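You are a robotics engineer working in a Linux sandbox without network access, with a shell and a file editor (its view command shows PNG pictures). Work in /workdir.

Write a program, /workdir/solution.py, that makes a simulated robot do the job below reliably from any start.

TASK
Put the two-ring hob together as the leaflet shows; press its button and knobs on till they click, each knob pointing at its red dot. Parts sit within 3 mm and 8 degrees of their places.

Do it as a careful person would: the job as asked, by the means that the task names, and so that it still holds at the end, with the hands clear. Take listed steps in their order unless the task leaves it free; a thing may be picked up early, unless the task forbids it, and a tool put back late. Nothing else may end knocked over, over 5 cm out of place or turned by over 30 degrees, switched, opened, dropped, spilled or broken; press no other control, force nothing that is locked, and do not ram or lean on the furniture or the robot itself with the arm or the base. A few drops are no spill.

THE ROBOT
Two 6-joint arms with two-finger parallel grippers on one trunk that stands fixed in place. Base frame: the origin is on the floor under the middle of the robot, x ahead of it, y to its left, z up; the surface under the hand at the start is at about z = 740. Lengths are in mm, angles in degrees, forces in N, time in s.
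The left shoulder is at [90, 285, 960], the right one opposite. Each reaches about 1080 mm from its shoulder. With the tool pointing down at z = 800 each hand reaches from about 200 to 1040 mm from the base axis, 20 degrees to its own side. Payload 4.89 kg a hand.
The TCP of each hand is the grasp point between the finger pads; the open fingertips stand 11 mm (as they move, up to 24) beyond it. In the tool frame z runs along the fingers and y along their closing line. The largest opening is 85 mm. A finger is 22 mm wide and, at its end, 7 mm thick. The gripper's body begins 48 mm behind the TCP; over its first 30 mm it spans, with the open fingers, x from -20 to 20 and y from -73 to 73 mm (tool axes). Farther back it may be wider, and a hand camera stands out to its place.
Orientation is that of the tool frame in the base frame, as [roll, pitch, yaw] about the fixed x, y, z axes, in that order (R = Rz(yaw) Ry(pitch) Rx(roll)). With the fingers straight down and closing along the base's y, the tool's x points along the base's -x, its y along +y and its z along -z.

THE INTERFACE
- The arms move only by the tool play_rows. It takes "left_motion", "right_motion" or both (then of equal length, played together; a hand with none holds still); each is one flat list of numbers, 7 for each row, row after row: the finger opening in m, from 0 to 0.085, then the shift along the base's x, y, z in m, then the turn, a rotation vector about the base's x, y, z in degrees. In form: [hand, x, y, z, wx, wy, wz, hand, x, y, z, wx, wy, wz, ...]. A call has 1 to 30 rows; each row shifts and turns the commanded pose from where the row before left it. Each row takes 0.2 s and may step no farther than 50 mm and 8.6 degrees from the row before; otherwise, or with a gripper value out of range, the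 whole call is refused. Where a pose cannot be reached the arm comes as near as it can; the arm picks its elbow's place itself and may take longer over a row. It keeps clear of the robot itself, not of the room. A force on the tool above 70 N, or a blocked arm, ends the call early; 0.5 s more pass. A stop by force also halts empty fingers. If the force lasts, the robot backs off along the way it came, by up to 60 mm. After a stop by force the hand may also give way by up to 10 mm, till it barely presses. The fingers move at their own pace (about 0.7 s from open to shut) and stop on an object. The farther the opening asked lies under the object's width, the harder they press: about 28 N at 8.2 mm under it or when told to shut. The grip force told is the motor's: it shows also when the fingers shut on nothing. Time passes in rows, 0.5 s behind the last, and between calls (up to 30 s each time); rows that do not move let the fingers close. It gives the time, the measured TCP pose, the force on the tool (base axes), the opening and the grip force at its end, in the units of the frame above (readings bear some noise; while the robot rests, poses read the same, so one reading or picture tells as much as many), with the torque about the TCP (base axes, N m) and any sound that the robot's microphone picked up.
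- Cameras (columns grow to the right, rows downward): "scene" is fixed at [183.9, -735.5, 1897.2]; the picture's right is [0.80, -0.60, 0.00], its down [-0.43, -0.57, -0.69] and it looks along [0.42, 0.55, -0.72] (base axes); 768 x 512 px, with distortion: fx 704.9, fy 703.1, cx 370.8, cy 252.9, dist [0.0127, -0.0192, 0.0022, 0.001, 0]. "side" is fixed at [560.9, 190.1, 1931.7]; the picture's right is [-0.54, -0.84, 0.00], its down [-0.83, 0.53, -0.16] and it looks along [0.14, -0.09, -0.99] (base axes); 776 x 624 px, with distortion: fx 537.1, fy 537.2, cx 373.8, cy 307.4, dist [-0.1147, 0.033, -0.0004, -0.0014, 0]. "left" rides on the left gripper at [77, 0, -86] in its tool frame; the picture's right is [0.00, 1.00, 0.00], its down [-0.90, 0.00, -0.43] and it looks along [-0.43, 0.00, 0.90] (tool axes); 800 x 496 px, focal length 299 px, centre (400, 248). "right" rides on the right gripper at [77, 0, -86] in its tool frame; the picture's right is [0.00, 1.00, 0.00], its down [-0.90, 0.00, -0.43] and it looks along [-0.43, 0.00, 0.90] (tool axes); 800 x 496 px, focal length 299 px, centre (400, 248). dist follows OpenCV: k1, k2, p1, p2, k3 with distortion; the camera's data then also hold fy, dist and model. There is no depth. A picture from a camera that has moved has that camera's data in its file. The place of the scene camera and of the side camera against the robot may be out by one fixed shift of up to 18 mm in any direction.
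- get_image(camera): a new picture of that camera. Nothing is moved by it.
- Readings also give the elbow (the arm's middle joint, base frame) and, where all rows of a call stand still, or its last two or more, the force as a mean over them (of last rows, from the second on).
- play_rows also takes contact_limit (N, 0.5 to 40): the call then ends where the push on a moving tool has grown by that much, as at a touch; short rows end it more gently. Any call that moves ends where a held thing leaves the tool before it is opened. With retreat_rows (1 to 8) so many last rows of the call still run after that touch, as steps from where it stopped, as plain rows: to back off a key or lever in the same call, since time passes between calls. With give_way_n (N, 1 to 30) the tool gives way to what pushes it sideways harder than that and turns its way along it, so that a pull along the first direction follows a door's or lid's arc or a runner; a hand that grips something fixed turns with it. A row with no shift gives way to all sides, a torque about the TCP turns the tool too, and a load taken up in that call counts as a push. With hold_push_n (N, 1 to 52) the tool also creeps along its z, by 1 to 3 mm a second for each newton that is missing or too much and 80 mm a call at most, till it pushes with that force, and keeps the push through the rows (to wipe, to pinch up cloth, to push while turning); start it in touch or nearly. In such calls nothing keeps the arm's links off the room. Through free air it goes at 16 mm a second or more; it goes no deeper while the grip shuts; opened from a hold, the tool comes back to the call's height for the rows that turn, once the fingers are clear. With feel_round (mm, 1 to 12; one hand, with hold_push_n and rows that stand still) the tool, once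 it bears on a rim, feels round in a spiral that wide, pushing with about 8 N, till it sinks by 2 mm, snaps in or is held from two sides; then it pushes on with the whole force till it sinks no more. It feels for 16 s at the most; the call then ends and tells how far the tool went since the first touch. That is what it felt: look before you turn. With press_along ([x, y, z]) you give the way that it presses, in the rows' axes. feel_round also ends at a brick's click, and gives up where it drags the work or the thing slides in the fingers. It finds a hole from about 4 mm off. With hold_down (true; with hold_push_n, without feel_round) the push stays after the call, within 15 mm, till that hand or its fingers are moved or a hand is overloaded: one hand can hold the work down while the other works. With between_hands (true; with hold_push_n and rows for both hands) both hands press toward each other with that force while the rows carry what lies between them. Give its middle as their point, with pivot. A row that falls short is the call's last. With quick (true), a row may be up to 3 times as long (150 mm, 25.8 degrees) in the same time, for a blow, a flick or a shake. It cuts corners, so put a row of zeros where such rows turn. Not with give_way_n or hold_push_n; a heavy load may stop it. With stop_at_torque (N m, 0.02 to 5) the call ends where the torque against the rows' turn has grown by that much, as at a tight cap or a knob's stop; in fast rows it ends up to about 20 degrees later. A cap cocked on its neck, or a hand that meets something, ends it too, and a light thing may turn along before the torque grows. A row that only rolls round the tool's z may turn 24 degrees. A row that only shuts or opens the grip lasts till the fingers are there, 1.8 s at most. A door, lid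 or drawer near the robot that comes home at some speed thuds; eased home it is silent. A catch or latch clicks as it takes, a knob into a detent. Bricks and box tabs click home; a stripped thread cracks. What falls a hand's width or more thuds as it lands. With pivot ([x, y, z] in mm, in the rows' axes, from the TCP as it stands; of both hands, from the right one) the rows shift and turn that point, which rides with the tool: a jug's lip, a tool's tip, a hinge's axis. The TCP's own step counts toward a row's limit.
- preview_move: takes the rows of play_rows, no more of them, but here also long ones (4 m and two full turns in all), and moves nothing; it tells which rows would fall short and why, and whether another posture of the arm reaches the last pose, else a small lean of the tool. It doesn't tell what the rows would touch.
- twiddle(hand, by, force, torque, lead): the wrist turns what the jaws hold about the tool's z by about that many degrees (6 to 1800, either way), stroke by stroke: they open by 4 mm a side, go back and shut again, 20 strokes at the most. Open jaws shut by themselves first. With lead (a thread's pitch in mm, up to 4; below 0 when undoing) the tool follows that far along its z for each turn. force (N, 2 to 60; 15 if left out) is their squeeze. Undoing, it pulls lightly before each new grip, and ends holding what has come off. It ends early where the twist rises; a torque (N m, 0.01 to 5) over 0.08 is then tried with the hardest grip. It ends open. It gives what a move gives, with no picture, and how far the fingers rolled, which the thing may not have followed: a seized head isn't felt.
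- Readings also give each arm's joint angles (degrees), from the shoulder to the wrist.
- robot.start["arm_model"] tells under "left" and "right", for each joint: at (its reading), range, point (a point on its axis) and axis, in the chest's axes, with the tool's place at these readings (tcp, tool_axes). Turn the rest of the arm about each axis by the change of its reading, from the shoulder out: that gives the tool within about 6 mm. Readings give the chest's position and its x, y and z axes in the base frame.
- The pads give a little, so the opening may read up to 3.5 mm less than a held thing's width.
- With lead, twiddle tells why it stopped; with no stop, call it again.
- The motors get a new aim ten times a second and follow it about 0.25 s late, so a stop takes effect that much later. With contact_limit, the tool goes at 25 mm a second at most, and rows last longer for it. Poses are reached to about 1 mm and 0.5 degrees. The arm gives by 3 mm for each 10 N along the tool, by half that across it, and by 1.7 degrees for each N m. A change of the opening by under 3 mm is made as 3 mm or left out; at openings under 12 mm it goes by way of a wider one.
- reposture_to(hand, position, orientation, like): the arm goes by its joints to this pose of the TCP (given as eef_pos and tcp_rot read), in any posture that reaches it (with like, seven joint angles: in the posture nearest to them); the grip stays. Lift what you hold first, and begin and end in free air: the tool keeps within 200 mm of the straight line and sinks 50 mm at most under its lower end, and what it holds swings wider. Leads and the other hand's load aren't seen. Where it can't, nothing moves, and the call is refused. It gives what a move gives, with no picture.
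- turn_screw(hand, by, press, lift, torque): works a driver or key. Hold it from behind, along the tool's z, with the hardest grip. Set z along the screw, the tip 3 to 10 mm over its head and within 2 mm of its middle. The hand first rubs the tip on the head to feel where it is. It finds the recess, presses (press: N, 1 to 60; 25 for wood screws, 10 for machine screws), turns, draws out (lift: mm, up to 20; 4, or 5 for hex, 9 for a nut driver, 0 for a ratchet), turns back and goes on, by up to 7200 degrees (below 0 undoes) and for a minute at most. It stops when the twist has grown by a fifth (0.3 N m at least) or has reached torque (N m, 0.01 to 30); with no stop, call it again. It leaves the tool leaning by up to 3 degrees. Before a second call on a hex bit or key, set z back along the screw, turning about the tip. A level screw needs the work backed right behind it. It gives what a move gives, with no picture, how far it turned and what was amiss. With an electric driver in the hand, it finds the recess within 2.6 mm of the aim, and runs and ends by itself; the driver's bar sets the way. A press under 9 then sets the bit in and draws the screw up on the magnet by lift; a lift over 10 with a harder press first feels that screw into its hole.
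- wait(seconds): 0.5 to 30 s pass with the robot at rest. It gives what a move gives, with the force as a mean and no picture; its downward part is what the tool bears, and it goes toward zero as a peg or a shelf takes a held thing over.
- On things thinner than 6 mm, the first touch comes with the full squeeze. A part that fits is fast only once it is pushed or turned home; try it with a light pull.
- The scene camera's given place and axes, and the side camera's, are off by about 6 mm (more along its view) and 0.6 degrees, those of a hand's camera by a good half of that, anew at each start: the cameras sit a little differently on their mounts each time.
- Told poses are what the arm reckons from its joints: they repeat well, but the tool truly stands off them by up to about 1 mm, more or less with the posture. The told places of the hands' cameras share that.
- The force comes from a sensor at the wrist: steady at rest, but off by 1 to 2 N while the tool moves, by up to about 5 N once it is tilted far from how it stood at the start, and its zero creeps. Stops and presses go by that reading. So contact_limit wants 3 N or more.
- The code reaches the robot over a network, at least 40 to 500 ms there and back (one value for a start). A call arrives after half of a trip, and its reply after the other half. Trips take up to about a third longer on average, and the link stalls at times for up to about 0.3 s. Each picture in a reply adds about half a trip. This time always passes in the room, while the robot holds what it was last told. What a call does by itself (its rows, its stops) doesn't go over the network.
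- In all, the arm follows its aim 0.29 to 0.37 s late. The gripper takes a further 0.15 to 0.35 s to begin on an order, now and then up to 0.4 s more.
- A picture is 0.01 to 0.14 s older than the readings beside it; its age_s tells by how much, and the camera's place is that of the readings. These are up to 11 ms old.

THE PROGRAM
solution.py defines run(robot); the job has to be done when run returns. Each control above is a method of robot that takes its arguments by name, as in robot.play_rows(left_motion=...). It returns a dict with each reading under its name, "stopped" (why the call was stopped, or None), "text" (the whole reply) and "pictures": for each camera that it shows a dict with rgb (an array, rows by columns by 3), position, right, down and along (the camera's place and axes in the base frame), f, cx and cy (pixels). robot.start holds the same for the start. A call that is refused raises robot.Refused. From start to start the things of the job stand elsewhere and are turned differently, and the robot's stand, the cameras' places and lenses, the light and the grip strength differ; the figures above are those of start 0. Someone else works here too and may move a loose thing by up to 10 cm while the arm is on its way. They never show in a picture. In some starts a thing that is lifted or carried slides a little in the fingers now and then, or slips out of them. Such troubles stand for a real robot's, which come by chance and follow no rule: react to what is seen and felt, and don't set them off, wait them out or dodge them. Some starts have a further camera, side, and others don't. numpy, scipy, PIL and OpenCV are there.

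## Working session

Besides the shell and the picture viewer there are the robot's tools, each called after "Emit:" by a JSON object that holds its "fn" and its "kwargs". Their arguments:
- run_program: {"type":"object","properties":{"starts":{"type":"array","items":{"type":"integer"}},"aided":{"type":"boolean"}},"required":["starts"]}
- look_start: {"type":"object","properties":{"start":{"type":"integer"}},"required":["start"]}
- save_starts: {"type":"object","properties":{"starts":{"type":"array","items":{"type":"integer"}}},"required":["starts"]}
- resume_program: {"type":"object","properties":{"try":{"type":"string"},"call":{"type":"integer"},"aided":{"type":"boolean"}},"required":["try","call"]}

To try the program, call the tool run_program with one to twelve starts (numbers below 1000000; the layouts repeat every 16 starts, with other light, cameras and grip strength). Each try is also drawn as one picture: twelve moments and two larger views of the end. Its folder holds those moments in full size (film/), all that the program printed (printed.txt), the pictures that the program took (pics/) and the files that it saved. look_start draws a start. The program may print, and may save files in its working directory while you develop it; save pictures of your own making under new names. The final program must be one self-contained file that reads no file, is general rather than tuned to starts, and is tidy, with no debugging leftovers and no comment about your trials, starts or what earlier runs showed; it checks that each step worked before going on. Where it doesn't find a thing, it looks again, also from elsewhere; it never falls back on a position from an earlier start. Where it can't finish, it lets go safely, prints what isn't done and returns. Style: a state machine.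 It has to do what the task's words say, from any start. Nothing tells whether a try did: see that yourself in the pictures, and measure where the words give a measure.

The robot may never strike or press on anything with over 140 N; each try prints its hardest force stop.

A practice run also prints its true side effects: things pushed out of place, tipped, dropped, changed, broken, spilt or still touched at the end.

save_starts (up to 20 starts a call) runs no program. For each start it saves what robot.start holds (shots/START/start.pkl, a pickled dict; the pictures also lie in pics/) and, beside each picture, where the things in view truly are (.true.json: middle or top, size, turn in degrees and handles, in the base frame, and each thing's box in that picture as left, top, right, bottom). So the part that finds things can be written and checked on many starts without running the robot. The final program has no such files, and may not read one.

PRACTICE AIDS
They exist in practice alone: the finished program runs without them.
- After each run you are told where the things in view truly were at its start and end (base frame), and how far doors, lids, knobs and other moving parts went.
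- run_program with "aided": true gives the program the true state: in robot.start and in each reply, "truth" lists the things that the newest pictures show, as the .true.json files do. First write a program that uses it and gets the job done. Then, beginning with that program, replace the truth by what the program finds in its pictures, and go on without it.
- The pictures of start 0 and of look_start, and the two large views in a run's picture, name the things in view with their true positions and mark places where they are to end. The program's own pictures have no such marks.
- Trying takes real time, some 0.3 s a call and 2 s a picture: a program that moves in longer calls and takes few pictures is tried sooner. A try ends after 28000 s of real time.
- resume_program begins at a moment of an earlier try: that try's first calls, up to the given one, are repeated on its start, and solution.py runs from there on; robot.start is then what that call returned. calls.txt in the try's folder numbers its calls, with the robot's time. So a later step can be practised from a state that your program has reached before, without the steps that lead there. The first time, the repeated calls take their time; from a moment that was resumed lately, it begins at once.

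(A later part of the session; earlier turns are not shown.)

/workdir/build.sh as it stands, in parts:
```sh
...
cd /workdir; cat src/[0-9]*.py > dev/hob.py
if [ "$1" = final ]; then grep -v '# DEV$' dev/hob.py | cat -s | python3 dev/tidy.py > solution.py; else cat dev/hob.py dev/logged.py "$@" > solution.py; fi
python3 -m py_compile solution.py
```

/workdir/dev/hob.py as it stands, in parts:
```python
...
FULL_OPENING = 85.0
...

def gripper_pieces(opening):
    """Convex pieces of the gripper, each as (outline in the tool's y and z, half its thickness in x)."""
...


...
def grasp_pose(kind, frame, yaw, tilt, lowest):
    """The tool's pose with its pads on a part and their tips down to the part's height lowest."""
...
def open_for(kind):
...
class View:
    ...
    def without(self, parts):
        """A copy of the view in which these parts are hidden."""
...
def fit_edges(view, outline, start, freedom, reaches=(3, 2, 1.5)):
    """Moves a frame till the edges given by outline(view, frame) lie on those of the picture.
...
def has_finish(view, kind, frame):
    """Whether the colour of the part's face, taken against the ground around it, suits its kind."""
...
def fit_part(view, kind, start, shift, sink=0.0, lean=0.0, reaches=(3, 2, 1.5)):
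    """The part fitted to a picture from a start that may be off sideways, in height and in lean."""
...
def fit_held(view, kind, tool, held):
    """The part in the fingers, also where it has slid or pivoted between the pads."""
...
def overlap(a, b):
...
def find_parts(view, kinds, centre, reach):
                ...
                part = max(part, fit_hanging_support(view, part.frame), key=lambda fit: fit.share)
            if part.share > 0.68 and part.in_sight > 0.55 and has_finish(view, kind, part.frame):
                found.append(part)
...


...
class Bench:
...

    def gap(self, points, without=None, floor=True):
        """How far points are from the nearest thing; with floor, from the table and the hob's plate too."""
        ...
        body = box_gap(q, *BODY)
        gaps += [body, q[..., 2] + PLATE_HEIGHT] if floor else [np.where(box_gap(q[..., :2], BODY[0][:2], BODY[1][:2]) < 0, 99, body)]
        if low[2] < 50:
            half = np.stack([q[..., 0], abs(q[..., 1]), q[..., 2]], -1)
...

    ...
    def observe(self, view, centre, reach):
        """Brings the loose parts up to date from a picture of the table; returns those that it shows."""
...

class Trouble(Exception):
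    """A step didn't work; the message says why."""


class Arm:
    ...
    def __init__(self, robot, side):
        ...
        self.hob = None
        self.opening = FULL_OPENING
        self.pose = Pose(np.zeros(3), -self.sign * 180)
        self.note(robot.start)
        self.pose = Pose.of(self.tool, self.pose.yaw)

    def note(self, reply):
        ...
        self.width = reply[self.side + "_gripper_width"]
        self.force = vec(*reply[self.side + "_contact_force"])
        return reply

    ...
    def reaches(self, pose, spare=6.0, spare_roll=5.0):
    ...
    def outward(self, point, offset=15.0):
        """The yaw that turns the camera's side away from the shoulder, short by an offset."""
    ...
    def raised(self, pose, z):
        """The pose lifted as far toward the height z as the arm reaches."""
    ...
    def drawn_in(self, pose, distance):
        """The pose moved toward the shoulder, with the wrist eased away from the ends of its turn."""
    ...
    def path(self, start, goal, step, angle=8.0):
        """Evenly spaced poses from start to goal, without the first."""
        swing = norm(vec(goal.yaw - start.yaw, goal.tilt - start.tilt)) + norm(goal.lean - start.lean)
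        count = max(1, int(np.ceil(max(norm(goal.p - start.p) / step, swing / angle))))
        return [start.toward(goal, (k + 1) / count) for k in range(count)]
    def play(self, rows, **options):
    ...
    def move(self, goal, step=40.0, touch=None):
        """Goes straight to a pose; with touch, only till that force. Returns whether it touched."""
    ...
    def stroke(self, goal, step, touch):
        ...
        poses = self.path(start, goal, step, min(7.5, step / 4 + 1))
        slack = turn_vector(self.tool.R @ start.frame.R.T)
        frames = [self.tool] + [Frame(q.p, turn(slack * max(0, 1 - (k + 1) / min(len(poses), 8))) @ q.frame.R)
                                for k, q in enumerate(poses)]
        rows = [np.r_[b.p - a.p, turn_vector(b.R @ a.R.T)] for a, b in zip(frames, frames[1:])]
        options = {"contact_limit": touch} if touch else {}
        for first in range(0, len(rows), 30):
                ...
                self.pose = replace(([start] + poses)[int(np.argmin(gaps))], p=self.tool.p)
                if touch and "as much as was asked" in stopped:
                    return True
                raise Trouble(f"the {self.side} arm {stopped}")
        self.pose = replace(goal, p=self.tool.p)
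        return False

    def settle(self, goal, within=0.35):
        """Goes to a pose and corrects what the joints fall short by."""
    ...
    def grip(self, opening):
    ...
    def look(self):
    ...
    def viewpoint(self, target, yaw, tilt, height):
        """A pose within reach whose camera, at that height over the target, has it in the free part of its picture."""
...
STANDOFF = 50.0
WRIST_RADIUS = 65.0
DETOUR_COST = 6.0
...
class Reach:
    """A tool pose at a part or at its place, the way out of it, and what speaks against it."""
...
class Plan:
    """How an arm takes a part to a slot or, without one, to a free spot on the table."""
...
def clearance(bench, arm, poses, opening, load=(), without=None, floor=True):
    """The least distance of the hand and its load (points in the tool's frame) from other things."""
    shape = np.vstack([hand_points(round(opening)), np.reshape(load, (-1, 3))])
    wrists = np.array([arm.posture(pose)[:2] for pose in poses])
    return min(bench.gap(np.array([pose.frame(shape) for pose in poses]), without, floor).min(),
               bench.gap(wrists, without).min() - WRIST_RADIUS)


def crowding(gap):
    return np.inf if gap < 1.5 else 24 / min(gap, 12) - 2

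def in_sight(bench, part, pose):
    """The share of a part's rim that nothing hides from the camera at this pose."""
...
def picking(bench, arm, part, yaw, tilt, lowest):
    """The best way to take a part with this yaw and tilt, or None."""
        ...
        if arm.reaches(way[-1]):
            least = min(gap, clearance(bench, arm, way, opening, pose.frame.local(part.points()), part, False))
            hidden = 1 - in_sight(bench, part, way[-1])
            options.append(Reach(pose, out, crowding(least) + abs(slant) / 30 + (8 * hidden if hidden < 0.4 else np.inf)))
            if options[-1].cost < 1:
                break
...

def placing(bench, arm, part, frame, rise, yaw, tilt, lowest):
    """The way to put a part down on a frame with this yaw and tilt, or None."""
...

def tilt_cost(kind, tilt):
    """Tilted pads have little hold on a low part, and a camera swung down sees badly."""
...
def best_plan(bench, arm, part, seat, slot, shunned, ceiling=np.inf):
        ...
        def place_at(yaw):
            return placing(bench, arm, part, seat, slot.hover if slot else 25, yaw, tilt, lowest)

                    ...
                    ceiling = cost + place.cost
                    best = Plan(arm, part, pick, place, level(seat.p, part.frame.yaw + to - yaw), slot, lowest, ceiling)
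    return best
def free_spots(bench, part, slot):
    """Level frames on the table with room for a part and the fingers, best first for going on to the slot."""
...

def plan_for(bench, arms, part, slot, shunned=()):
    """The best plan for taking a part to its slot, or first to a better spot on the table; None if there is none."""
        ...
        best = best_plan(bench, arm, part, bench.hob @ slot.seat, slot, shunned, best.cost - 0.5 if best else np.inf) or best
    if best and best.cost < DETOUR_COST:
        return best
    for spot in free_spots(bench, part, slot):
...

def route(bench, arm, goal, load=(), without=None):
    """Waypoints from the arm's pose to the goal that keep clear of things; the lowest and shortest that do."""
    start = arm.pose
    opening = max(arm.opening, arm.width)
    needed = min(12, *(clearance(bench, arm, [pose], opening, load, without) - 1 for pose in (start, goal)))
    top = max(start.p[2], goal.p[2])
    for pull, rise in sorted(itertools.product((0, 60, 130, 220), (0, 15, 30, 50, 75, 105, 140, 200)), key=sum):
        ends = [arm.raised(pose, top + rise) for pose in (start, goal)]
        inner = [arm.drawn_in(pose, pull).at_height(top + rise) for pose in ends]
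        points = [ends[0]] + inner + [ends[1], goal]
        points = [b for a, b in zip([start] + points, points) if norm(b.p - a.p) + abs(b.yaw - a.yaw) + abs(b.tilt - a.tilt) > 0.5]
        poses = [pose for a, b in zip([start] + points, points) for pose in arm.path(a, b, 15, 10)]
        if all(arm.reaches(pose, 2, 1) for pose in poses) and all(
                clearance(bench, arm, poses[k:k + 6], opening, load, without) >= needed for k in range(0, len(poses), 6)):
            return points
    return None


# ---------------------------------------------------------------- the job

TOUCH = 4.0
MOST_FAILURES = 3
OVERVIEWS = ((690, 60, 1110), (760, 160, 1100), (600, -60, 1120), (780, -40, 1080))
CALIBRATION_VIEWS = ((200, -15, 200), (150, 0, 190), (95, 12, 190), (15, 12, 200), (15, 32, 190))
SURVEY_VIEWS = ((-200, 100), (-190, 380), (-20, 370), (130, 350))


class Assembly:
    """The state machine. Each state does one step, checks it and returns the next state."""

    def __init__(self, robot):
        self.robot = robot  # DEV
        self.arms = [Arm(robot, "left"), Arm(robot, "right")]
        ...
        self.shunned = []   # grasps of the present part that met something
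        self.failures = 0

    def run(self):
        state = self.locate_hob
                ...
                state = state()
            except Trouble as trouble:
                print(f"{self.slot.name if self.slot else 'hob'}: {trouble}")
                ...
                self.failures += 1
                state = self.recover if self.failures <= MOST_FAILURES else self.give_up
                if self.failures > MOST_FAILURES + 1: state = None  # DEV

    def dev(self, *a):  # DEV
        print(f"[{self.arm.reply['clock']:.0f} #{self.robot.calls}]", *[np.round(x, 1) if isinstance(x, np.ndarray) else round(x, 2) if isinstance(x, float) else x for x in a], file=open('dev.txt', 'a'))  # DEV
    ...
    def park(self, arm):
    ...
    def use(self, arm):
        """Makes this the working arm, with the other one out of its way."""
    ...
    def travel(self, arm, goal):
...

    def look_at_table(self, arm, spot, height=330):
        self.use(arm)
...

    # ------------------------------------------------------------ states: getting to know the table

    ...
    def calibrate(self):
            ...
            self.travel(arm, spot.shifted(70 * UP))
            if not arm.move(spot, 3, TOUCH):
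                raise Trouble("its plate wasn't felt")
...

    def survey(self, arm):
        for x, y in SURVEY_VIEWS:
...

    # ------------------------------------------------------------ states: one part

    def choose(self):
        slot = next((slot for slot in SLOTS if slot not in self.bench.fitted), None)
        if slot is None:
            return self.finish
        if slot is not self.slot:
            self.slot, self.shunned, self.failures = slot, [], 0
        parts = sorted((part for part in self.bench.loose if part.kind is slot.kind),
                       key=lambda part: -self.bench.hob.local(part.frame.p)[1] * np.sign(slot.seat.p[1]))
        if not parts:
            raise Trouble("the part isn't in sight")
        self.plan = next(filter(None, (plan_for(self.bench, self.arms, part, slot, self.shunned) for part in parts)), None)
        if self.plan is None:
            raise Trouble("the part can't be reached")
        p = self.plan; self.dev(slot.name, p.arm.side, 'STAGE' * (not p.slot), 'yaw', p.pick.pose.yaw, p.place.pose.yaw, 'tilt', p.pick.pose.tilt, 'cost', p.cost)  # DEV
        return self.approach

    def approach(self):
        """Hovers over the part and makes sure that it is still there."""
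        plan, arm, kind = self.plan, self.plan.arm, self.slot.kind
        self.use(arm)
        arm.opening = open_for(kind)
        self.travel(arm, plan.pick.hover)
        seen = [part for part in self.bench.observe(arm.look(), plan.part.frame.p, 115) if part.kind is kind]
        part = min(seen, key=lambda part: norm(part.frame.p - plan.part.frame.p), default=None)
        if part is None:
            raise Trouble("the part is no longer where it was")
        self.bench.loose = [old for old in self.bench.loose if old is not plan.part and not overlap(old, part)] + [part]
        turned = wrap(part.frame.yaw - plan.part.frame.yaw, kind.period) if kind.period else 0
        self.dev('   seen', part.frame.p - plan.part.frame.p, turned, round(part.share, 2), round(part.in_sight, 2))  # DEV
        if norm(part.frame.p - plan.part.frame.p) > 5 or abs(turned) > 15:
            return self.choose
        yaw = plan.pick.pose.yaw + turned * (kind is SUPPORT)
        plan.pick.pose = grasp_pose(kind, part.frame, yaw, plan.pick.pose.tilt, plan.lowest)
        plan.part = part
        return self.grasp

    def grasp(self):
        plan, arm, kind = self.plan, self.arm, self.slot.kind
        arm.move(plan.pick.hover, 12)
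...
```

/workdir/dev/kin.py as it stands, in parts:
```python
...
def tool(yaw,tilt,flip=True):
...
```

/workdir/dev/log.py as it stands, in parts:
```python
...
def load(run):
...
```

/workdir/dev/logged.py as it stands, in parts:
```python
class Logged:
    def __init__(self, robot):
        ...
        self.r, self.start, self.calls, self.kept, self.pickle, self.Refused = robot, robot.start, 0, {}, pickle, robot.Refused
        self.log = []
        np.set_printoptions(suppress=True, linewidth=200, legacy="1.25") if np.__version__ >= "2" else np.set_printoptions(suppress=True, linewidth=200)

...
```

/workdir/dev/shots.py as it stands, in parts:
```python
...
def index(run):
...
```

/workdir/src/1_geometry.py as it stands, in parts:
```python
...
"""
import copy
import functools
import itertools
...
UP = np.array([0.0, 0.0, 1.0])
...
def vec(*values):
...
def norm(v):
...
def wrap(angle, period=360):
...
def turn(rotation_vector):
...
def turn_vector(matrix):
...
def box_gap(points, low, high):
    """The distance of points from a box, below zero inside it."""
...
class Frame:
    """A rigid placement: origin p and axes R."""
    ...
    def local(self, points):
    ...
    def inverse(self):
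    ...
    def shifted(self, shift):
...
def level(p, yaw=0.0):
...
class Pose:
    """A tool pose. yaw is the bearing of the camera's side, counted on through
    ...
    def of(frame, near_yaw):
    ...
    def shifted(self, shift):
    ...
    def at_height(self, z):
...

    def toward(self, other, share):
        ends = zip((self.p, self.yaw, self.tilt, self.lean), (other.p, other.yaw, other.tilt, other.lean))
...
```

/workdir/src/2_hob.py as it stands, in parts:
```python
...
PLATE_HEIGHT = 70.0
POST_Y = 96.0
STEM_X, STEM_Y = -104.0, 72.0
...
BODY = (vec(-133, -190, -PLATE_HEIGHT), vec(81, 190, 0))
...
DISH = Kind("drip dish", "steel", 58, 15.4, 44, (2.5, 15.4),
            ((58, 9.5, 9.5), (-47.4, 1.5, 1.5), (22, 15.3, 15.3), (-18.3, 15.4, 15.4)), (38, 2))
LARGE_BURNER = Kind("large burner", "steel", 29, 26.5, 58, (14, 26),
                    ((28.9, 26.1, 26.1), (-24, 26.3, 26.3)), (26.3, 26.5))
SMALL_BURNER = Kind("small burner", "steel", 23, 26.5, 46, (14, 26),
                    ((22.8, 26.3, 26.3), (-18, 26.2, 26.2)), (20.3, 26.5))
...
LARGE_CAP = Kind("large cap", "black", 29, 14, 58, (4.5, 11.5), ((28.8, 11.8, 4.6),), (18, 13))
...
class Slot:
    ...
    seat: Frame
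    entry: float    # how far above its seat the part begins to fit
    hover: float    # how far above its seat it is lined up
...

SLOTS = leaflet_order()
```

View /workdir/v/a.png

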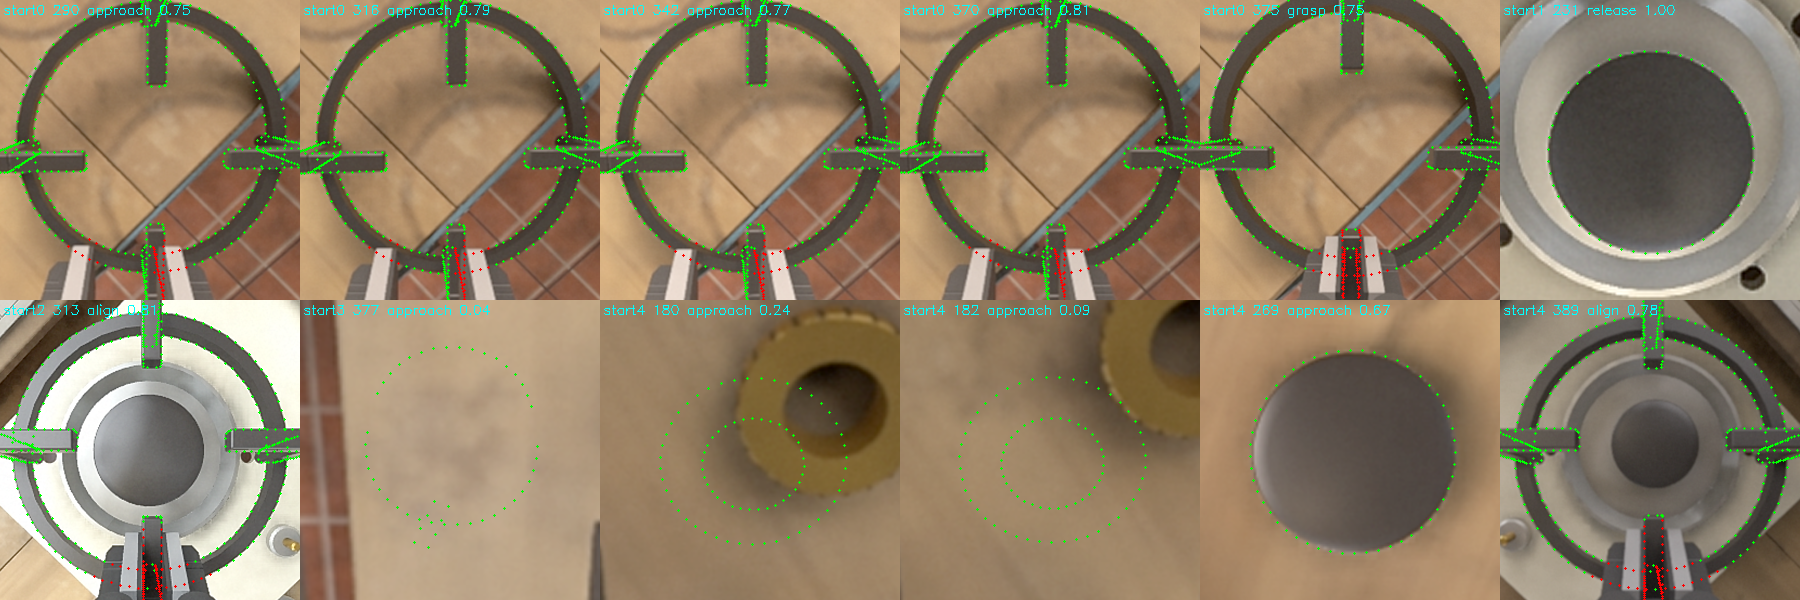

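```bash
cd /workdir/dev && python3 t7.py; python3 - <<'E'
import log,collections,glob,re
C=collections.Counter();S=collections.Counter()
for d in glob.glob('../runs/*/log.pkl'):
  for n,name,k,r in log.load(d.split('/')[2]):
    if r.get('heard'): C[str(r['heard'])]+=1
    if r.get('stopped'): S[re.sub(r'[\d.]+|left|right','#',r['stopped'])[:230]]+=1
    for key in r:
        if not re.match('left|right|chest|clock|text|stopped',key): C['key '+key]+=1
print(C);[print(v,k) for k,v in S.items()]
for n,name,k,r in log.load('010_start1'):
    if r.get('heard'): print(r['text'][-500:]);break
E
```

```text
runs/007_start17 13s seen 33 loose 16 missing ['knob'] kno(90 t0 s0.92) kno(89 t0 s0.90) pan(-45 t0 s0.99) pan(-45 t0 s1.01) FALSE 3 knob [933. 522. 740.] 0.69 0.67 tilt 0 kno(89 t0 s0.92) kno(89 t0 s0.88) pan(45 t0 s0.90) pan(45 t0 s0.88)
runs/008_start16 14s seen 34 loose 15 missing [] kno(86 t0 s0.79) kno(86 t0 s0.73) pan(45 t0 s0.85) pan(45 t0 s0.91) kno(90 t0 s0.98) kno(90 t0 s0.92) pan(44 t18 s0.76) pan(44 t15 s0.77)
runs/008_start18 14s seen 30 loose 15 missing [] kno(89 t0 s0.94) pan(-45 t0 s0.96) pan(-45 t0 s1.00) kno(91 t0 s0.98) kno(90 t0 s0.90) kno(91 t0 s0.98) pan(-45 t0 s1.00) pan(45 t0 s0.90)
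runs/008_start24 15s seen 36 loose 15 missing [] kno(91 t0 s0.94) kno(90 t0 s0.92) kno(91 t0 s0.94) pan(-45 t0 s0.91) kno(90 t0 s0.92) kno(89 t0 s0.90) pan(45 t0 s0.92) pan(45 t0 s0.92)
runs/008_start26 15s seen 32 loose 15 missing [] kno(93 t0 s0.92) kno(93 t0 s0.88) pan(45 t0 s0.86) pan(45 t0 s0.92) kno(88 t0 s0.88) kno(89 t0 s0.79) pan(-45 t1 s0.94) pan(-45 t0 s0.96)
runs/008_start28 15s seen 32 loose 15 missing [] kno(96 t0 s0.75) pan(45 t0 s0.78) pan(45 t1 s0.97) kno(90 t0 s0.88) kno(91 t0 s0.79) kno(91 t0 s0.96) pan(44 t0 s0.92) pan(44 t0 s0.90)
runs/008_start29 15s seen 34 loose 15 missing [] kno(92 t0 s1.00) kno(85 t0 s0.79) kno(90 t0 s0.94) pan(44 t0 s0.96) pan(45 t0 s0.89) kno(90 t0 s0.92) pan(-45 t0 s0.97) pan(-45 t0 s0.96)
Counter({'key taken': 694, 'snap': 18, 'key heard': 18})
120 stopped in row # (# hand): the force on the tool changed by as much as was asked; the commanded pose now lies on the row's line, as far along as the tool got
9.3, -520.2, 1060.4]
right_tcp_rot: [-179.9, 0.1, 120.1]
right_contact_force: [0.0, 0.1, 0.0]
right_mean force: [0.03, 0.11, -0.1]
right_wrist_torque: [-0.01, 0.01, 0.02]
right_gripper_width: 49.6
right_grip_force: 0.0
right_joint angles: [-31.4, -10.1, 0.0, 111.3, 101.3, 90.1, 28.5]
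right_elbow: [0.1, -375.1, 1378.0]
left joints allow a turn about the tool's z of: [330.0, -10.0]
chest position: [-0.3, 0.1, 959.9]
chest axes: [[1.0, 0.0, 0.0003], [0.0, 1.0, 0.0], [-0.0003, 0.0, 1.0]]
heard: snap
```

```bash
cd /workdir && python3 - <<'E'
def sub(f,a,b):
    s=open(f).read();assert s.count(a)==1,(f,a,s.count(a));open(f,'w').write(s.replace(a,b))
f='src/2_hob.py'
s=open(f).read()
a=s.index('    entry: float');b=s.index('SLOTS = leaflet')
s=s[:a]+'''    entry: float        # how far above its seat the part first meets what it fits on
    on: "Slot" = None   # the loosely seated part that it fits into
    clicks: bool = False


def leaflet_order():
    sides = (("left", 1), ("right", -1))

    def pair(kind, x, y, z, entry, yaw=0, clicks=False):
        return [Slot(f"{side} {kind.name}", kind, level((x, sign * y, z), yaw), entry, clicks=clicks)
                for side, sign in sides]

    def stack(kinds, z, entry, below=(None, None)):
        return [Slot(kind.name, kind, level((0, sign * POST_Y, z)), entry, under)
                for kind, under, (_, sign) in zip(kinds, below, sides)]

    burners = stack((LARGE_BURNER, SMALL_BURNER), 3.9, 14.6)
    rings = stack((LARGE_RING, SMALL_RING), 26.5, 4.5, burners)
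    caps = stack((LARGE_CAP, SMALL_CAP), 35.1, 5, rings)
    return (pair(DISH, 0, POST_Y, 0, 18.5) + burners + rings + caps + pair(SUPPORT, 0, POST_Y, -8.5, 8.5, yaw=45)
            + pair(COLLAR, STEM_X, STEM_Y, 0, 7) + pair(KNOB, STEM_X, STEM_Y, 9, 13, clicks=True)
            + [Slot("igniter button", BUTTON, level((STEM_X, 0, 2)), 10, clicks=True)])


'''+s[b:]
open(f,'w').write(s)

f='src/5_parts.py'
sub(f,"if part.share > 0.68 and part.in_sight > 0.55 and has_finish","if part.share > 0.7 and part.share * part.in_sight > 0.5 and has_finish")

f='src/6_bench.py'
sub(f,'''    def gap(self, points, without''','''    def missing(self, kind):
        """How many parts of a kind are neither fitted nor known to lie about."""
        return sum(slot.kind is kind for slot in SLOTS) - sum(part.kind is kind for part in self.parts())

    def forget(self, part):
        self.loose = [other for other in self.loose if other is not part]

    def gap(self, points, without''')
sub(f,'''        gaps += [body, q[..., 2] + PLATE_HEIGHT] if floor else [np.where(box_gap(q[..., :2], BODY[0][:2], BODY[1][:2]) < 0, 99, body)]
''','''        if floor:
            gaps += [body, q[..., 2] + PLATE_HEIGHT]
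        else:
            gaps.append(np.where(box_gap(q[..., :2], BODY[0][:2], BODY[1][:2]) < 0, 99, body))
''')

f='src/7_arm.py'
sub(f,'''        self.opening = FULL_OPENING
        self.pose = Pose(np''','''        self.opening = FULL_OPENING
        self.sounds = ""
        self.pose = Pose(np''')
sub(f,'''        self.force = vec(*reply[self.side + "_contact_force"])
''','''        self.sounds += str(reply.get("heard", ""))
''')
sub(f,'''        slack = turn_vector(self.tool.R @ start.frame.R.T)
        frames = [self.tool] + [Frame(q.p, turn(slack * max(0, 1 - (k + 1) / min(len(poses), 8))) @ q.frame.R)
                                for k, q in enumerate(poses)]
''','''        slack = turn_vector(self.tool.R @ start.frame.R.T)
        slack *= norm(slack) > JOINT_STEP
        frames = [Frame(q.p, turn(slack * max(0, 1 - k / min(len(poses), 8))) @ q.frame.R)
                  for k, q in enumerate([start] + poses)]
''')
s=open(f).read()
a=s.index('    def settle');b=s.index('    def grip')
s=s[:a]+'''    def nudge(self, shift, step, touch=TOUCH):
        """Shifts the tool without turning it, first sideways, till it touches; returns whether it did."""
        count = max(1, int(np.ceil(abs(shift[2]) / step)))
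        rows = np.zeros((count, 6))
        rows[0, :2], rows[:, 2] = shift[:2], shift[2] / count
        return self.touched(self.play(rows, contact_limit=touch)["stopped"], touch)

    def touched(self, stopped, touch):
        """Whether a call ended at the touch that was asked for; any other stop is trouble."""
        if stopped and not (touch and "as much as was asked" in stopped):
            raise Trouble(f"the {self.side} arm {stopped}")
        return bool(stopped)

    def push(self, force):
        """Presses straight down with a force."""
        self.play([np.zeros(6)] * 8, hold_push_n=force, press_along=[0, 0, -1])

'''+s[b:]
s=s.replace('''                if touch and "as much as was asked" in stopped:
                    return True
                raise Trouble(f"the {self.side} arm {stopped}")
''','''                return self.touched(stopped, touch)
''')
s=s.replace('''class Trouble(''','''TOUCH = 4.0
JOINT_STEP = 0.55   # turns of the tool below this aren't worth correcting


class Trouble(''')
open(f,'w').write(s)

f='src/8_plan.py'
sub(f,'''    """The least distance of the hand and its load (points in the tool's frame) from other things."""''','''    """For each pose, how far the hand and its load (points in the tool's frame) are from other things."""''')
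sub(f,'''    return min(bench.gap(np.array([pose.frame(shape) for pose in poses]), without, floor).min(),
               bench.gap(wrists, without).min() - WRIST_RADIUS)


def crowding(gap):
    return''','''    return np.minimum(bench.gap(np.array([pose.frame(shape) for pose in poses]), without, floor).min(1),
                      bench.gap(wrists, without).min(1) - WRIST_RADIUS)


def crowding(gaps):
    gap = np.min(gaps)
    return''')
sub(f,'''            least = min(gap, clearance(bench, arm, way, opening, pose.frame.local(part.points()), part, False))
            hidden = 1 - in_sight(bench, part, way[-1])
            options.append(Reach(pose, out, crowding(least) + abs(slant) / 30 + (8 * hidden if hidden < 0.4 else np.inf)))
''','''            gaps = np.r_[gap, clearance(bench, arm, way, opening, pose.frame.local(part.points()), part, False)]
            hidden = 1 - in_sight(bench, part, way[-1])
            cost = crowding(gaps) + abs(slant) / 30 + (8 * hidden if hidden < 0.4 else np.inf)
            options.append(Reach(pose, out, cost))
''')
s=open(f).read()
a=s.index('def placing');b=s.index('def tilt_cost')
s=s[:a]+'''def placing(bench, arm, part, pose):
    """The way to put a part down with the tool at this pose, or None."""
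    reach = Reach(pose, STANDOFF * UP, np.inf)
    if arm.reaches(pose, 10) and arm.reaches(reach.hover):
        reach.cost = crowding(clearance(bench, arm, [pose, reach.hover], open_for(part.kind), (), part, False) + 1)
    return reach if reach.cost < np.inf else None


'''+s[b:]
s=s.replace("placing(bench, arm, part, seat, slot.hover if slot else 25, yaw, tilt, lowest)","placing(bench, arm, part, grasp_pose(kind, seat, yaw, tilt, lowest))")
s=s.replace("Plan(arm, part, pick, place, level(seat.p, part.frame.yaw + to - yaw), slot, lowest, ceiling)","Plan(arm, part, pick, place, seat, slot, lowest, ceiling)")
s=s.replace("def plan_for(bench, arms, part, slot, shunned=()):","def plan_for(bench, arms, part, slot, shunned, may_detour):")
s=s.replace("    if best and best.cost < DETOUR_COST:\n","    if best and (best.cost < DETOUR_COST or not may_detour):\n")
a=s.index('def route')
s=s[:a]+'''def route(bench, arm, goal, load=(), without=None):
    """Waypoints from the arm's pose to the goal that keep clear of things; the lowest and shortest that do."""
    start, opening = arm.pose, max(arm.opening, arm.width)
    at_ends = clearance(bench, arm, [start, goal], opening, load, without)

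    def is_free(poses, margin, widening):
        """The margin may be less near the ends, where the hand has to come close."""
        away = norm(np.array([[(pose.p - end.p)[:2] for end in (start, goal)] for pose in poses]))
        needed = np.minimum(margin, (at_ends - 1 + widening * away).min(1))
        return np.all(clearance(bench, arm, poses, opening, load, without) >= needed)

    top = max(start.p[2], goal.p[2])
    shapes = sorted(itertools.product((0, 60, 130, 220), (0, 15, 30, 50, 75, 105, 140, 200)), key=sum)
    for (margin, widening), (pull, rise) in itertools.product(((22, 0.15), (10, 0)), shapes):
        ends = [arm.raised(pose, top + rise) for pose in (start, goal)]
        inner = [arm.drawn_in(pose, pull).at_height(top + rise) for pose in ends]
        points = [ends[0], *inner, ends[1], goal]
        points = [b for a, b in zip([start] + points, points) if norm(b.p - a.p) + a.swing_to(b) > 0.5]
        poses = [pose for a, b in zip([start] + points, points) for pose in arm.path(a, b, 15, 10)]
        if (all(arm.reaches(pose, 2, 1) for pose in poses)
                and all(is_free(poses[k:k + 6], margin, widening) for k in range(0, len(poses), 6))):
            return points
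    return None


'''
open(f,'w').write(s)
sub('src/1_geometry.py','''    def toward(self''','''    def swing_to(self, other):
        return norm(vec(other.yaw - self.yaw, other.tilt - self.tilt)) + norm(other.lean - self.lean)

    def toward(self''')
sub('src/7_arm.py','''        swing = norm(vec(goal.yaw - start.yaw, goal.tilt - start.tilt)) + norm(goal.lean - start.lean)
        count = max(1, int(np.ceil(max(norm(goal.p - start.p) / step, swing / angle))))''','''        count = max(1, int(np.ceil(max(norm(goal.p - start.p) / step, start.swing_to(goal) / angle))))''')

f='src/9_job.py'
s=open(f).read()
a=s.index('    # ------------------------------------------------------------ states: one part')
head=s[:a]
head=head.replace("TOUCH = 4.0\nMOST_FAILURES = 3\n","MOST_FAILURES = 10  # for each part\n")
head=head.replace('''

class Assembly''','''
AIMS = ((0, 0, 0), (0, 0, 0), (0.9, 0, 0), (-0.5, 0.8, 0), (-0.5, -0.8, 0))
PUSHES = (25, 30, 36)


class Assembly''',1).replace("(130, 350))\n\nAIMS","(130, 350))\nAIMS")
head=head.replace('''        self.failures = 0

    def run''','''        self.failures = self.detours = self.searches = self.aims = 0
        self.last_seen = None   # where a part was before it went missing

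    def run''')
head=head.replace("except Trouble as trouble","except (Trouble, self.robot.Refused) as trouble").replace("self.robot = robot  # DEV","self.robot = robot")
head=head.replace("                if self.failures > MOST_FAILURES + 1: state = None  # DEV\n","")
head=head.replace('''self.give_up
''','''self.give_up
        undone = [slot.name for slot in SLOTS if not self.bench or slot not in self.bench.fitted]
        print("Not done: " + ", ".join(undone) if undone else "The hob is put together.")
''')
a=head.index('    def look_at_table');b=head.index('    # ------------------------------------------------------------ states: getting')
head=head[:a]+'''    def look_down(self, arm, spot, height=330, offset=15, tilt=18):
        self.use(arm)
        arm.opening = FULL_OPENING
        self.travel(arm, arm.viewpoint(spot, arm.outward(spot, offset), tilt, height))
        return arm.look()

    def hob_in(self, view, *more_parts):
        """The hob's frame as this picture has it, free of the arm's own error at this pose."""
        view = view.without([part for part in self.bench.parts() if part not in self.bench.loose] + list(more_parts))
        frame, share = fit_edges(view, plate_outline, self.bench.hob, [1.2, 1.2, 0.7, 0, 0, 0.15], (5, 3, 1.5))
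        self.dev('   hob', self.bench.hob.local(frame.p), round(frame.yaw - self.bench.hob.yaw, 2), round(share, 2))  # DEV
        return frame if share > 0.5 else self.bench.hob

    def holds(self):
        width = self.slot.kind.width
        return 0.95 * width - 4 < self.arm.width < width + 3

    def pose_for(self, frame, near_yaw):
        """The tool's pose that brings the held part to a frame."""
        return Pose.of(frame @ self.held.inverse(), near_yaw)

    def upright(self, seat, yaw):
        """A seat turned about its axis as near to a yaw as the part allows."""
        period = self.slot.kind.period if self.plan.slot else 0
        return level(seat.p, yaw + (wrap(seat.yaw - yaw, period) if period else 0))

    def measure_held(self):
        """The part in the fingers and the hob, both from one picture."""
        arm = self.arm
        if not self.holds():
            raise Trouble("the part slipped out of the fingers")
        view = arm.look()
        part = fit_held(view, self.slot.kind, arm.tool, self.held)
        self.dev('   in hand', arm.tool.local(part.frame.p) - self.held.p, part.frame.lean, round(part.share, 2), round(part.in_sight, 2), arm.width)  # DEV
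        if part.share > SEEN:
            self.held = arm.tool.inverse() @ part.frame
        elif self.plan.slot:
            raise Trouble("the part can't be made out in the fingers")
        return arm.tool @ self.held, self.hob_in(view, part)

'''+head[b:]
a=head.index('    def survey')
head=head[:a]+'''    def survey(self, arm, offset=15, tilt=18):
        for x, y in SURVEY_VIEWS:
            spot = arm.hob(vec(x, arm.sign * y, -PLATE_HEIGHT))
            self.bench.observe(self.look_down(arm, spot, 330, offset, tilt), spot, 265)

    def search(self):
        """Looks for a missing part: where it was last, then over the whole table, each time from another side."""
        kind = self.slot.kind
        offset, tilt = SEARCH_SIDES[self.searches % len(SEARCH_SIDES)]
        self.searches += 1
        if self.last_seen is not None:
            spot = np.r_[self.last_seen[:2], self.bench.table]
            self.bench.observe(self.look_down(self.arm, spot, 280, offset, tilt), spot, 220)
        for arm in sorted(self.arms, key=lambda arm: arm is not self.arm):
            if self.bench.missing(kind) > 0:
                self.survey(arm, offset, tilt)
        if self.bench.missing(kind) > 0:
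            raise Trouble("the part isn't in sight")
        return self.choose

'''
head=head.replace("AIMS =","SEARCH_SIDES = ((15, 18), (70, 25), (-10, 5), (130, 10))\nSEEN = 0.55     # the share of its edges by which a part is known where it is expected\nAIMS =")
tail='''    # ------------------------------------------------------------ states: one part

    def choose(self):
        """Plans the leaflet's next step."""
        bench = self.bench
        slot = next((slot for slot in SLOTS if slot not in bench.fitted), None)
        if slot is None:
            return self.finish
        if slot is not self.slot:
            self.slot, self.shunned, self.last_seen = slot, [], None
            self.failures = self.detours = self.searches = 0
        parts = sorted((part for part in bench.loose if part.kind is slot.kind), key=lambda part: -part.merit)
        parts = parts[:len(parts) + min(bench.missing(slot.kind), 0)]
        if not parts:
            return self.search
        parts.sort(key=lambda part: (part.frame.p[2] < bench.hob.p[2] - 20,
                                     -bench.hob.local(part.frame.p)[1] * slot.seat.p[1]))
        plans = (plan_for(bench, self.arms, part, slot, self.shunned, self.detours < 2) for part in parts)
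        self.plan = next(filter(None, plans), None)
        if self.plan is None:
            self.shunned = []
            self.lose(parts[0], parts[0].frame.p)
            raise Trouble("no grasp of the part is free")
        p = self.plan; self.dev(slot.name, p.arm.side, 'STAGE' * (not p.slot), 'yaw', p.pick.pose.yaw, p.place.pose.yaw, 'tilt', p.pick.pose.tilt, 'cost', p.cost)  # DEV
        return self.approach

    def approach(self):
        """Hovers over the part and makes sure that it is still there, with room for the fingers."""
        plan, arm, kind = self.plan, self.plan.arm, self.slot.kind
        self.use(arm)
        arm.opening = open_for(kind)
        self.travel(arm, plan.pick.hover)
        view, known = arm.look(), plan.part.frame
        loosely = 2 * (known.tilt > 3)
        part = fit_part(view, kind, known, 3, loosely, loosely, (6, 3, 1.5))
        self.dev('   seen', part.frame.p - known.p, wrap(part.frame.yaw - known.yaw), round(part.share, 2), round(part.in_sight, 2))  # DEV
        self.bench.forget(plan.part)
        if part.share < SEEN or not has_finish(view, kind, part.frame):
            self.bench.observe(view, known.p, 130)
            self.last_seen = known.p
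            raise Trouble("the part is no longer where it was")
        self.bench.observe(view.without([part]), known.p, kind.radius + 70)
        self.bench.loose = [other for other in self.bench.loose if not overlap(other, part)] + [part]
        turned = wrap(part.frame.yaw - known.yaw)
        yaw = plan.pick.pose.yaw + turned * bool(kind.period)
        plan.part, plan.pick = part, picking(self.bench, arm, part, yaw, plan.pick.pose.tilt, plan.lowest)
        if plan.pick is None:
            raise Trouble("the grasp is no longer free")
        return self.grasp

    def grasp(self):
        plan, arm, kind = self.plan, self.arm, self.slot.kind
        pose = plan.pick.pose
        self.travel(arm, plan.pick.hover)
        if not arm.move(pose.shifted(plan.pick.out * 0.06), 4, TOUCH):
            arm.nudge(pose.p - arm.tool.p, 2)
        if norm(arm.tool.p - pose.p) > 2.5:
            self.shunned.append((arm, pose.yaw, pose.tilt))
            arm.move(plan.pick.hover, 15)
            raise Trouble("the hand met something on its way down")
        arm.grip(0)
        part = fit_part(arm.look(), kind, plan.part.frame, 2, 0.3, 0.7, (6, 3, 1.5))
        self.dev('   grip', arm.width, 'moved', arm.tool.local(part.frame.p) - arm.tool.local(plan.part.frame.p), round(part.share, 2), 'miss', arm.tool.p - pose.p)  # DEV
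        if not self.holds() or part.share < SEEN:
            arm.grip(open_for(kind))
            arm.move(plan.pick.hover, 15)
            raise Trouble("the fingers didn't close on the part as planned")
        self.held = arm.tool.inverse() @ part.frame
        arm.move(plan.pick.hover, 10)
        return self.carry

    def carry(self):
        plan = self.plan
        plan.goal = self.upright(plan.goal, (plan.place.pose.frame @ self.held).yaw)
        self.travel(self.arm, self.pose_for(plan.goal.shifted(plan.place.out), plan.place.pose.yaw))
        self.aims = 0
        return self.align

    def align(self):
        """Lines the part up over its seat, by one picture of both."""
        plan, arm, slot = self.plan, self.arm, self.plan.slot
        frame, hob = self.measure_held()
        seat = plan.goal
        if slot:
            below = self.bench.fitted[slot.on].p - slot.on.seat.p if slot.on else 0
            seat = hob @ slot.seat.shifted(below * vec(0.7, 0.7, 0) + AIMS[self.aims])
        plan.goal = self.upright(seat, frame.yaw)
        home = self.pose_for(plan.goal, arm.pose.yaw)
        if slot and (frame.tilt > 15 or not arm.reaches(home, 2, 1)
                     or clearance(self.bench, arm, [home], open_for(slot.kind), (), plan.part, False) < -0.5):
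            raise Trouble("the part has shifted too far in the fingers")
        arm.move(home.shifted((frame.p[2] - plan.goal.p[2]) * UP), 10)
        return self.lower

    def lower(self):
        """Goes down in stages that each correct the aim, and on till the part comes to rest."""
        arm, goal = self.arm, self.plan.goal
        entry = self.plan.slot.entry if self.plan.slot else 0
        arm.sounds = ""

        def to_go():
            return goal.p - arm.tool(self.held.p)

        for rise in (entry + 10, entry + 6, entry + 2.5):
            if to_go()[2] + rise < -2 and arm.nudge(to_go() + rise * UP, 4):
                break
            self.dev('   stage', to_go())  # DEV
        for _ in range(4):
            before = arm.tool.p[2]
            arm.nudge(to_go() * (0.5, 0.5, 1) - 6 * UP, 1.5)
            self.dev('   touch at', -to_go(), vec(*arm.reply[arm.side + '_contact_force']), arm.reply['stopped'] is not None, arm.sounds)  # DEV
            if to_go()[2] > -1.2 or arm.tool.p[2] > before - 1:
                break
        return self.verify if self.plan.slot else self.release

    def verify(self):
        """Looks whether the part, still held, is down on its seat; if not, lifts it for another aim."""
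        arm, slot = self.arm, self.slot
        frame, hob = self.measure_held()
        seat = hob @ slot.seat
        off = frame.p - seat.p
        turned = wrap(frame.yaw - seat.yaw, slot.kind.period) if slot.kind.period else 0
        self.dev('   seated', off, frame.lean, turned)  # DEV
        if "snap" in arm.sounds:
            return self.release
        if off[2] < (3.5 if slot.clicks else 2) and norm(off[:2]) < 3.5 and frame.tilt < 4.5 and abs(turned) < 4:
            if norm(off[:2]) > 1 and not slot.clicks:
                arm.nudge(-off * (1, 1, 0), 1, 2 * TOUCH)
            return self.click if slot.clicks else self.release
        self.aims += 1
        arm.move(arm.pose.shifted(max(slot.entry + 13 - off[2], 8) * UP), 8)
        self.dev('NOTE another aim')  # DEV
        if self.aims == len(AIMS):
            raise Trouble("the part doesn't go onto its seat")
        return self.align

    def click(self):
        for force in PUSHES:
            self.arm.push(force)
            self.dev('   pushed', self.arm.tool(self.held.p) - self.plan.goal.p, vec(*self.arm.reply[self.arm.side + '_contact_force']), self.arm.sounds)  # DEV
            if "snap" in self.arm.sounds:
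                return self.release
        self.arm.move(self.arm.pose.shifted(STANDOFF * UP), 10)
        raise Trouble("the part doesn't click")

    def release(self):
        plan, arm = self.plan, self.arm
        plan.part.frame = arm.tool @ self.held
        arm.grip(open_for(plan.part.kind))
        self.held = None
        arm.move(arm.pose.shifted(STANDOFF * UP), 15)
        if plan.slot:
            return self.check
        self.detours += 1
        return self.choose

    def check(self):
        """Makes sure that the part sits in its place now that the hand is off it."""
        arm, slot, part = self.arm, self.slot, self.plan.part
        for offset in (None, 30, 110):
            view = arm.look() if offset is None else self.look_down(arm, part.frame.p, 220, offset, 15)
            hob = self.hob_in(view, part)
            seen = fit_part(view, slot.kind, self.upright(hob @ slot.seat, part.frame.yaw), 2, 0.5, 1, (6, 3, 1.5))
            on_hob = hob.inverse() @ seen.frame
            self.dev('   placed', on_hob.p - slot.seat.p, on_hob.lean, on_hob.yaw, round(seen.share, 2))  # DEV
            if seen.share > SEEN:
                if norm(on_hob.p - slot.seat.p) > 2.8 and not slot.clicks:
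                    part.frame = seen.frame
                    raise Trouble("the part sits beside its place")
                self.bench.forget(part)
                self.bench.fitted[slot] = on_hob
                return self.choose
        self.lose(part, part.frame.p)
        raise Trouble("the part isn't seen in its place")

    # ------------------------------------------------------------ states: trouble and the end

    def lose(self, part, place):
        self.bench.forget(part)
        self.last_seen = place

    def recover(self):
        if self.bench is None:
            return self.locate_hob
        if self.held and self.holds():
            return self.set_aside
        if self.held:
            self.lose(self.plan.part, self.arm.tool(self.held.p))
            self.held = None
        if not all(arm.hob for arm in self.arms):
            return self.calibrate
        return self.search if self.slot and self.bench.missing(self.slot.kind) > 0 else self.choose

    def set_aside(self):
        """Takes the held part to a free spot on the table, to be grasped afresh."""
        plan, arm = self.plan, self.arm
        yaw = (arm.tool @ self.held).yaw
        for spot, swing in itertools.product(free_spots(self.bench, plan.part, self.slot), (0, 30, -30, 60, -60, 90, -90)):
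            goal = level(spot.p, yaw + swing)
            place = placing(self.bench, arm, plan.part, self.pose_for(goal, arm.pose.yaw + swing))
            if place:
                self.plan = replace(plan, place=place, goal=goal, slot=None)
                return self.carry
        self.let_go()
        return self.recover

    def let_go(self):
        """Lowers the held part straight down till it rests on something, and takes the hand off it."""
        arm, start = self.arm, self.arm.pose
        arm.move(start.shifted((self.bench.table - 5 - arm.tool(self.held.p)[2]) * UP), 4, TOUCH)
        self.lose(self.plan.part, arm.tool(self.held.p))
        arm.grip(open_for(self.slot.kind))
        self.held = None
        arm.move(start.shifted(10 * UP), 15)

    def give_up(self):
        if self.held and self.holds():
            with contextlib.suppress(Trouble, self.robot.Refused):
                self.let_go()
        return self.finish

    def finish(self):
        """Takes both hands well away from the work."""
        for arm in self.arms:
            with contextlib.suppress(Trouble, self.robot.Refused):
                self.park(arm)


def run(robot):
    robot = Logged(robot)  # DEV
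    Assembly(robot).run()


'''
head=head.replace("if not arm.move(spot, 3, TOUCH):","if not arm.move(spot.shifted(-5 * UP), 3, TOUCH):")
open(f,'w').write(head+tail)
sub('src/1_geometry.py','import copy\n','import contextlib\nimport copy\n')
sub('dev/logged.py',"        self.log = []\n","        self.kept['start'] = {k: v for k, v in robot.start.items() if k != 'pictures'}\n")
E
./build.sh; python3 -m pyflakes dev/hob.py 2>&1 | head; sed -n 1,75p src/9_job.py; cat dev/t4.py
```

```text
python3.13: No module named pyflakes
# ---------------------------------------------------------------- the job

MOST_FAILURES = 10  # for each part
OVERVIEWS = ((690, 60, 1110), (760, 160, 1100), (600, -60, 1120), (780, -40, 1080))
CALIBRATION_VIEWS = ((200, -15, 200), (150, 0, 190), (95, 12, 190), (15, 12, 200), (15, 32, 190))
SURVEY_VIEWS = ((-200, 100), (-190, 380), (-20, 370), (130, 350))
SEARCH_SIDES = ((15, 18), (70, 25), (-10, 5), (130, 10))
SEEN = 0.55     # the share of its edges by which a part is known where it is expected
AIMS = ((0, 0, 0), (0, 0, 0), (0.9, 0, 0), (-0.5, 0.8, 0), (-0.5, -0.8, 0))
PUSHES = (25, 30, 36)


class Assembly:
    """The state machine. Each state does one step, checks it and returns the next state."""

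    def __init__(self, robot):
        self.robot = robot
        self.arms = [Arm(robot, "left"), Arm(robot, "right")]
        self.arm = self.bench = self.slot = self.plan = None
        self.held = None    # the frame of the part in the hand, in the tool's frame
        self.shunned = []   # grasps of the present part that met something
        self.failures = self.detours = self.searches = self.aims = 0
        self.last_seen = None   # where a part was before it went missing

    def run(self):
        state = self.locate_hob
        while state:
            try:
                state = state()
            except (Trouble, self.robot.Refused) as trouble:
                print(f"{self.slot.name if self.slot else 'hob'}: {trouble}")
                self.dev('TROUBLE', str(trouble))  # DEV
                self.failures += 1
                state = self.recover if self.failures <= MOST_FAILURES else self.give_up
        undone = [slot.name for slot in SLOTS if not self.bench or slot not in self.bench.fitted]
        print("Not done: " + ", ".join(undone) if undone else "The hob is put together.")

    def dev(self, *a):  # DEV
        print(f"[{self.arm.reply['clock']:.0f} #{self.robot.calls}]", *[np.round(x, 1) if isinstance(x, np.ndarray) else round(x, 2) if isinstance(x, float) else x for x in a], file=open('dev.txt', 'a'))  # DEV

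    # ------------------------------------------------------------ getting about

    def park(self, arm):
        goal = Pose(vec(480, arm.sign * 520, 1060), -arm.sign * 120)
        if norm(arm.pose.p - goal.p) > 10:
            self.travel(arm, goal)

    def use(self, arm):
        """Makes this the working arm, with the other one out of its way."""
        for other in self.arms:
            if other is not arm:
                self.park(other)
        self.arm = arm
        if self.bench:
            self.bench.hob = arm.hob or self.bench.hob

    def travel(self, arm, goal):
        part = self.plan.part if self.held else None
        load = Part(part.kind, self.held).points() if part else ()
        waypoints = route(self.bench, arm, goal, load, part) if self.bench else [goal]
        if waypoints is None:
            raise Trouble(f"the {arm.side} arm has no free way")
        for waypoint in waypoints:
            arm.move(waypoint, 30 if part else 45)

    def look_down(self, arm, spot, height=330, offset=15, tilt=18):
        self.use(arm)
        arm.opening = FULL_OPENING
        self.travel(arm, arm.viewpoint(spot, arm.outward(spot, offset), tilt, height))
        return arm.look()

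    def hob_in(self, view, *more_parts):
        """The hob's frame as this picture has it, free of the arm's own error at this pose."""
        view = view.without([part for part in self.bench.parts() if part not in self.bench.loose] + list(more_parts))
        frame, share = fit_edges(view, plate_outline, self.bench.hob, [1.2, 1.2, 0.7, 0, 0, 0.15], (5, 3, 1.5))
from data import *
import time,types
np.set_printoptions(precision=0,suppress=True,linewidth=200)
NAME={'large burner cap':'large cap','small burner cap':'small cap','gas knob':'knob','igniter button':'button'}
HOB={1:(921,5),12:(871,5),3:(871,5),15:(821,-45)}
def world(s):
    T=truth(s);h=[t['centre'][:2] for t in T if t['name']=='two-ring hob'];h=h[0] if h else HOB[s]
    b=Bench(level((h[0]+16.5,h[1],810)))
    for t in T:
        for k in KINDS:
            if NAME.get(t['name'],t['name'])==k.name: b.loose.append(Part(k,level((*t['centre'][:2],740),{SUPPORT:t['yaw']+45,KNOB:t['yaw']+90}.get(k,0))))
    rb=types.SimpleNamespace(start=pickle.load(open(f'/workdir/shots/{s}/start.pkl','rb')))
    return b,[Arm(rb,'left'),Arm(rb,'right')]
def one(s):
    b,arms=world(s);t0=time.time();out=[]
    for slot in SLOTS:
        for n in range(3):
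            p=plan_for(b,arms,max((q for q in b.loose if q.kind is slot.kind),key=lambda q:q.frame.p[1]),slot)
            if p is None: out.append(slot.name+' NONE');break
            a=p.arm;a.opening=a.width=open_for(slot.kind)
            r1=route(b,a,p.pick.hover);a.pose=p.pick.hover;a.opening=0;a.width=slot.kind.width
            r2=route(b,a,p.place.hover,p.pick.pose.frame.local(p.part.points()),p.part);a.pose=p.place.pose.shifted(50*UP)
            if p.cost>3.5 or not p.slot or not r1 or not r2 or abs(p.pick.pose.tilt)>20: out.append('%s %s%s t%d c%.1f(%.1f,%.1f)%s%s'%(slot.name,a.side[0],'' if p.slot else ' STAGE',p.pick.pose.tilt,p.cost,p.pick.cost,p.place.cost,'' if r1 else ' NOROUTE1','' if r2 else ' NOROUTE2'))
            if p.slot: b.loose.remove(p.part);b.fitted[slot]=slot.seat;break
            p.part.frame=p.goal
    return '%d %.0fs '%(s,time.time()-t0)+' | '.join(out)
if __name__=='__main__':
    from multiprocessing import Pool
    for r in Pool(2).imap(one,[int(a) for a in sys.argv[1:]] or range(16)): print(r,flush=True)
```

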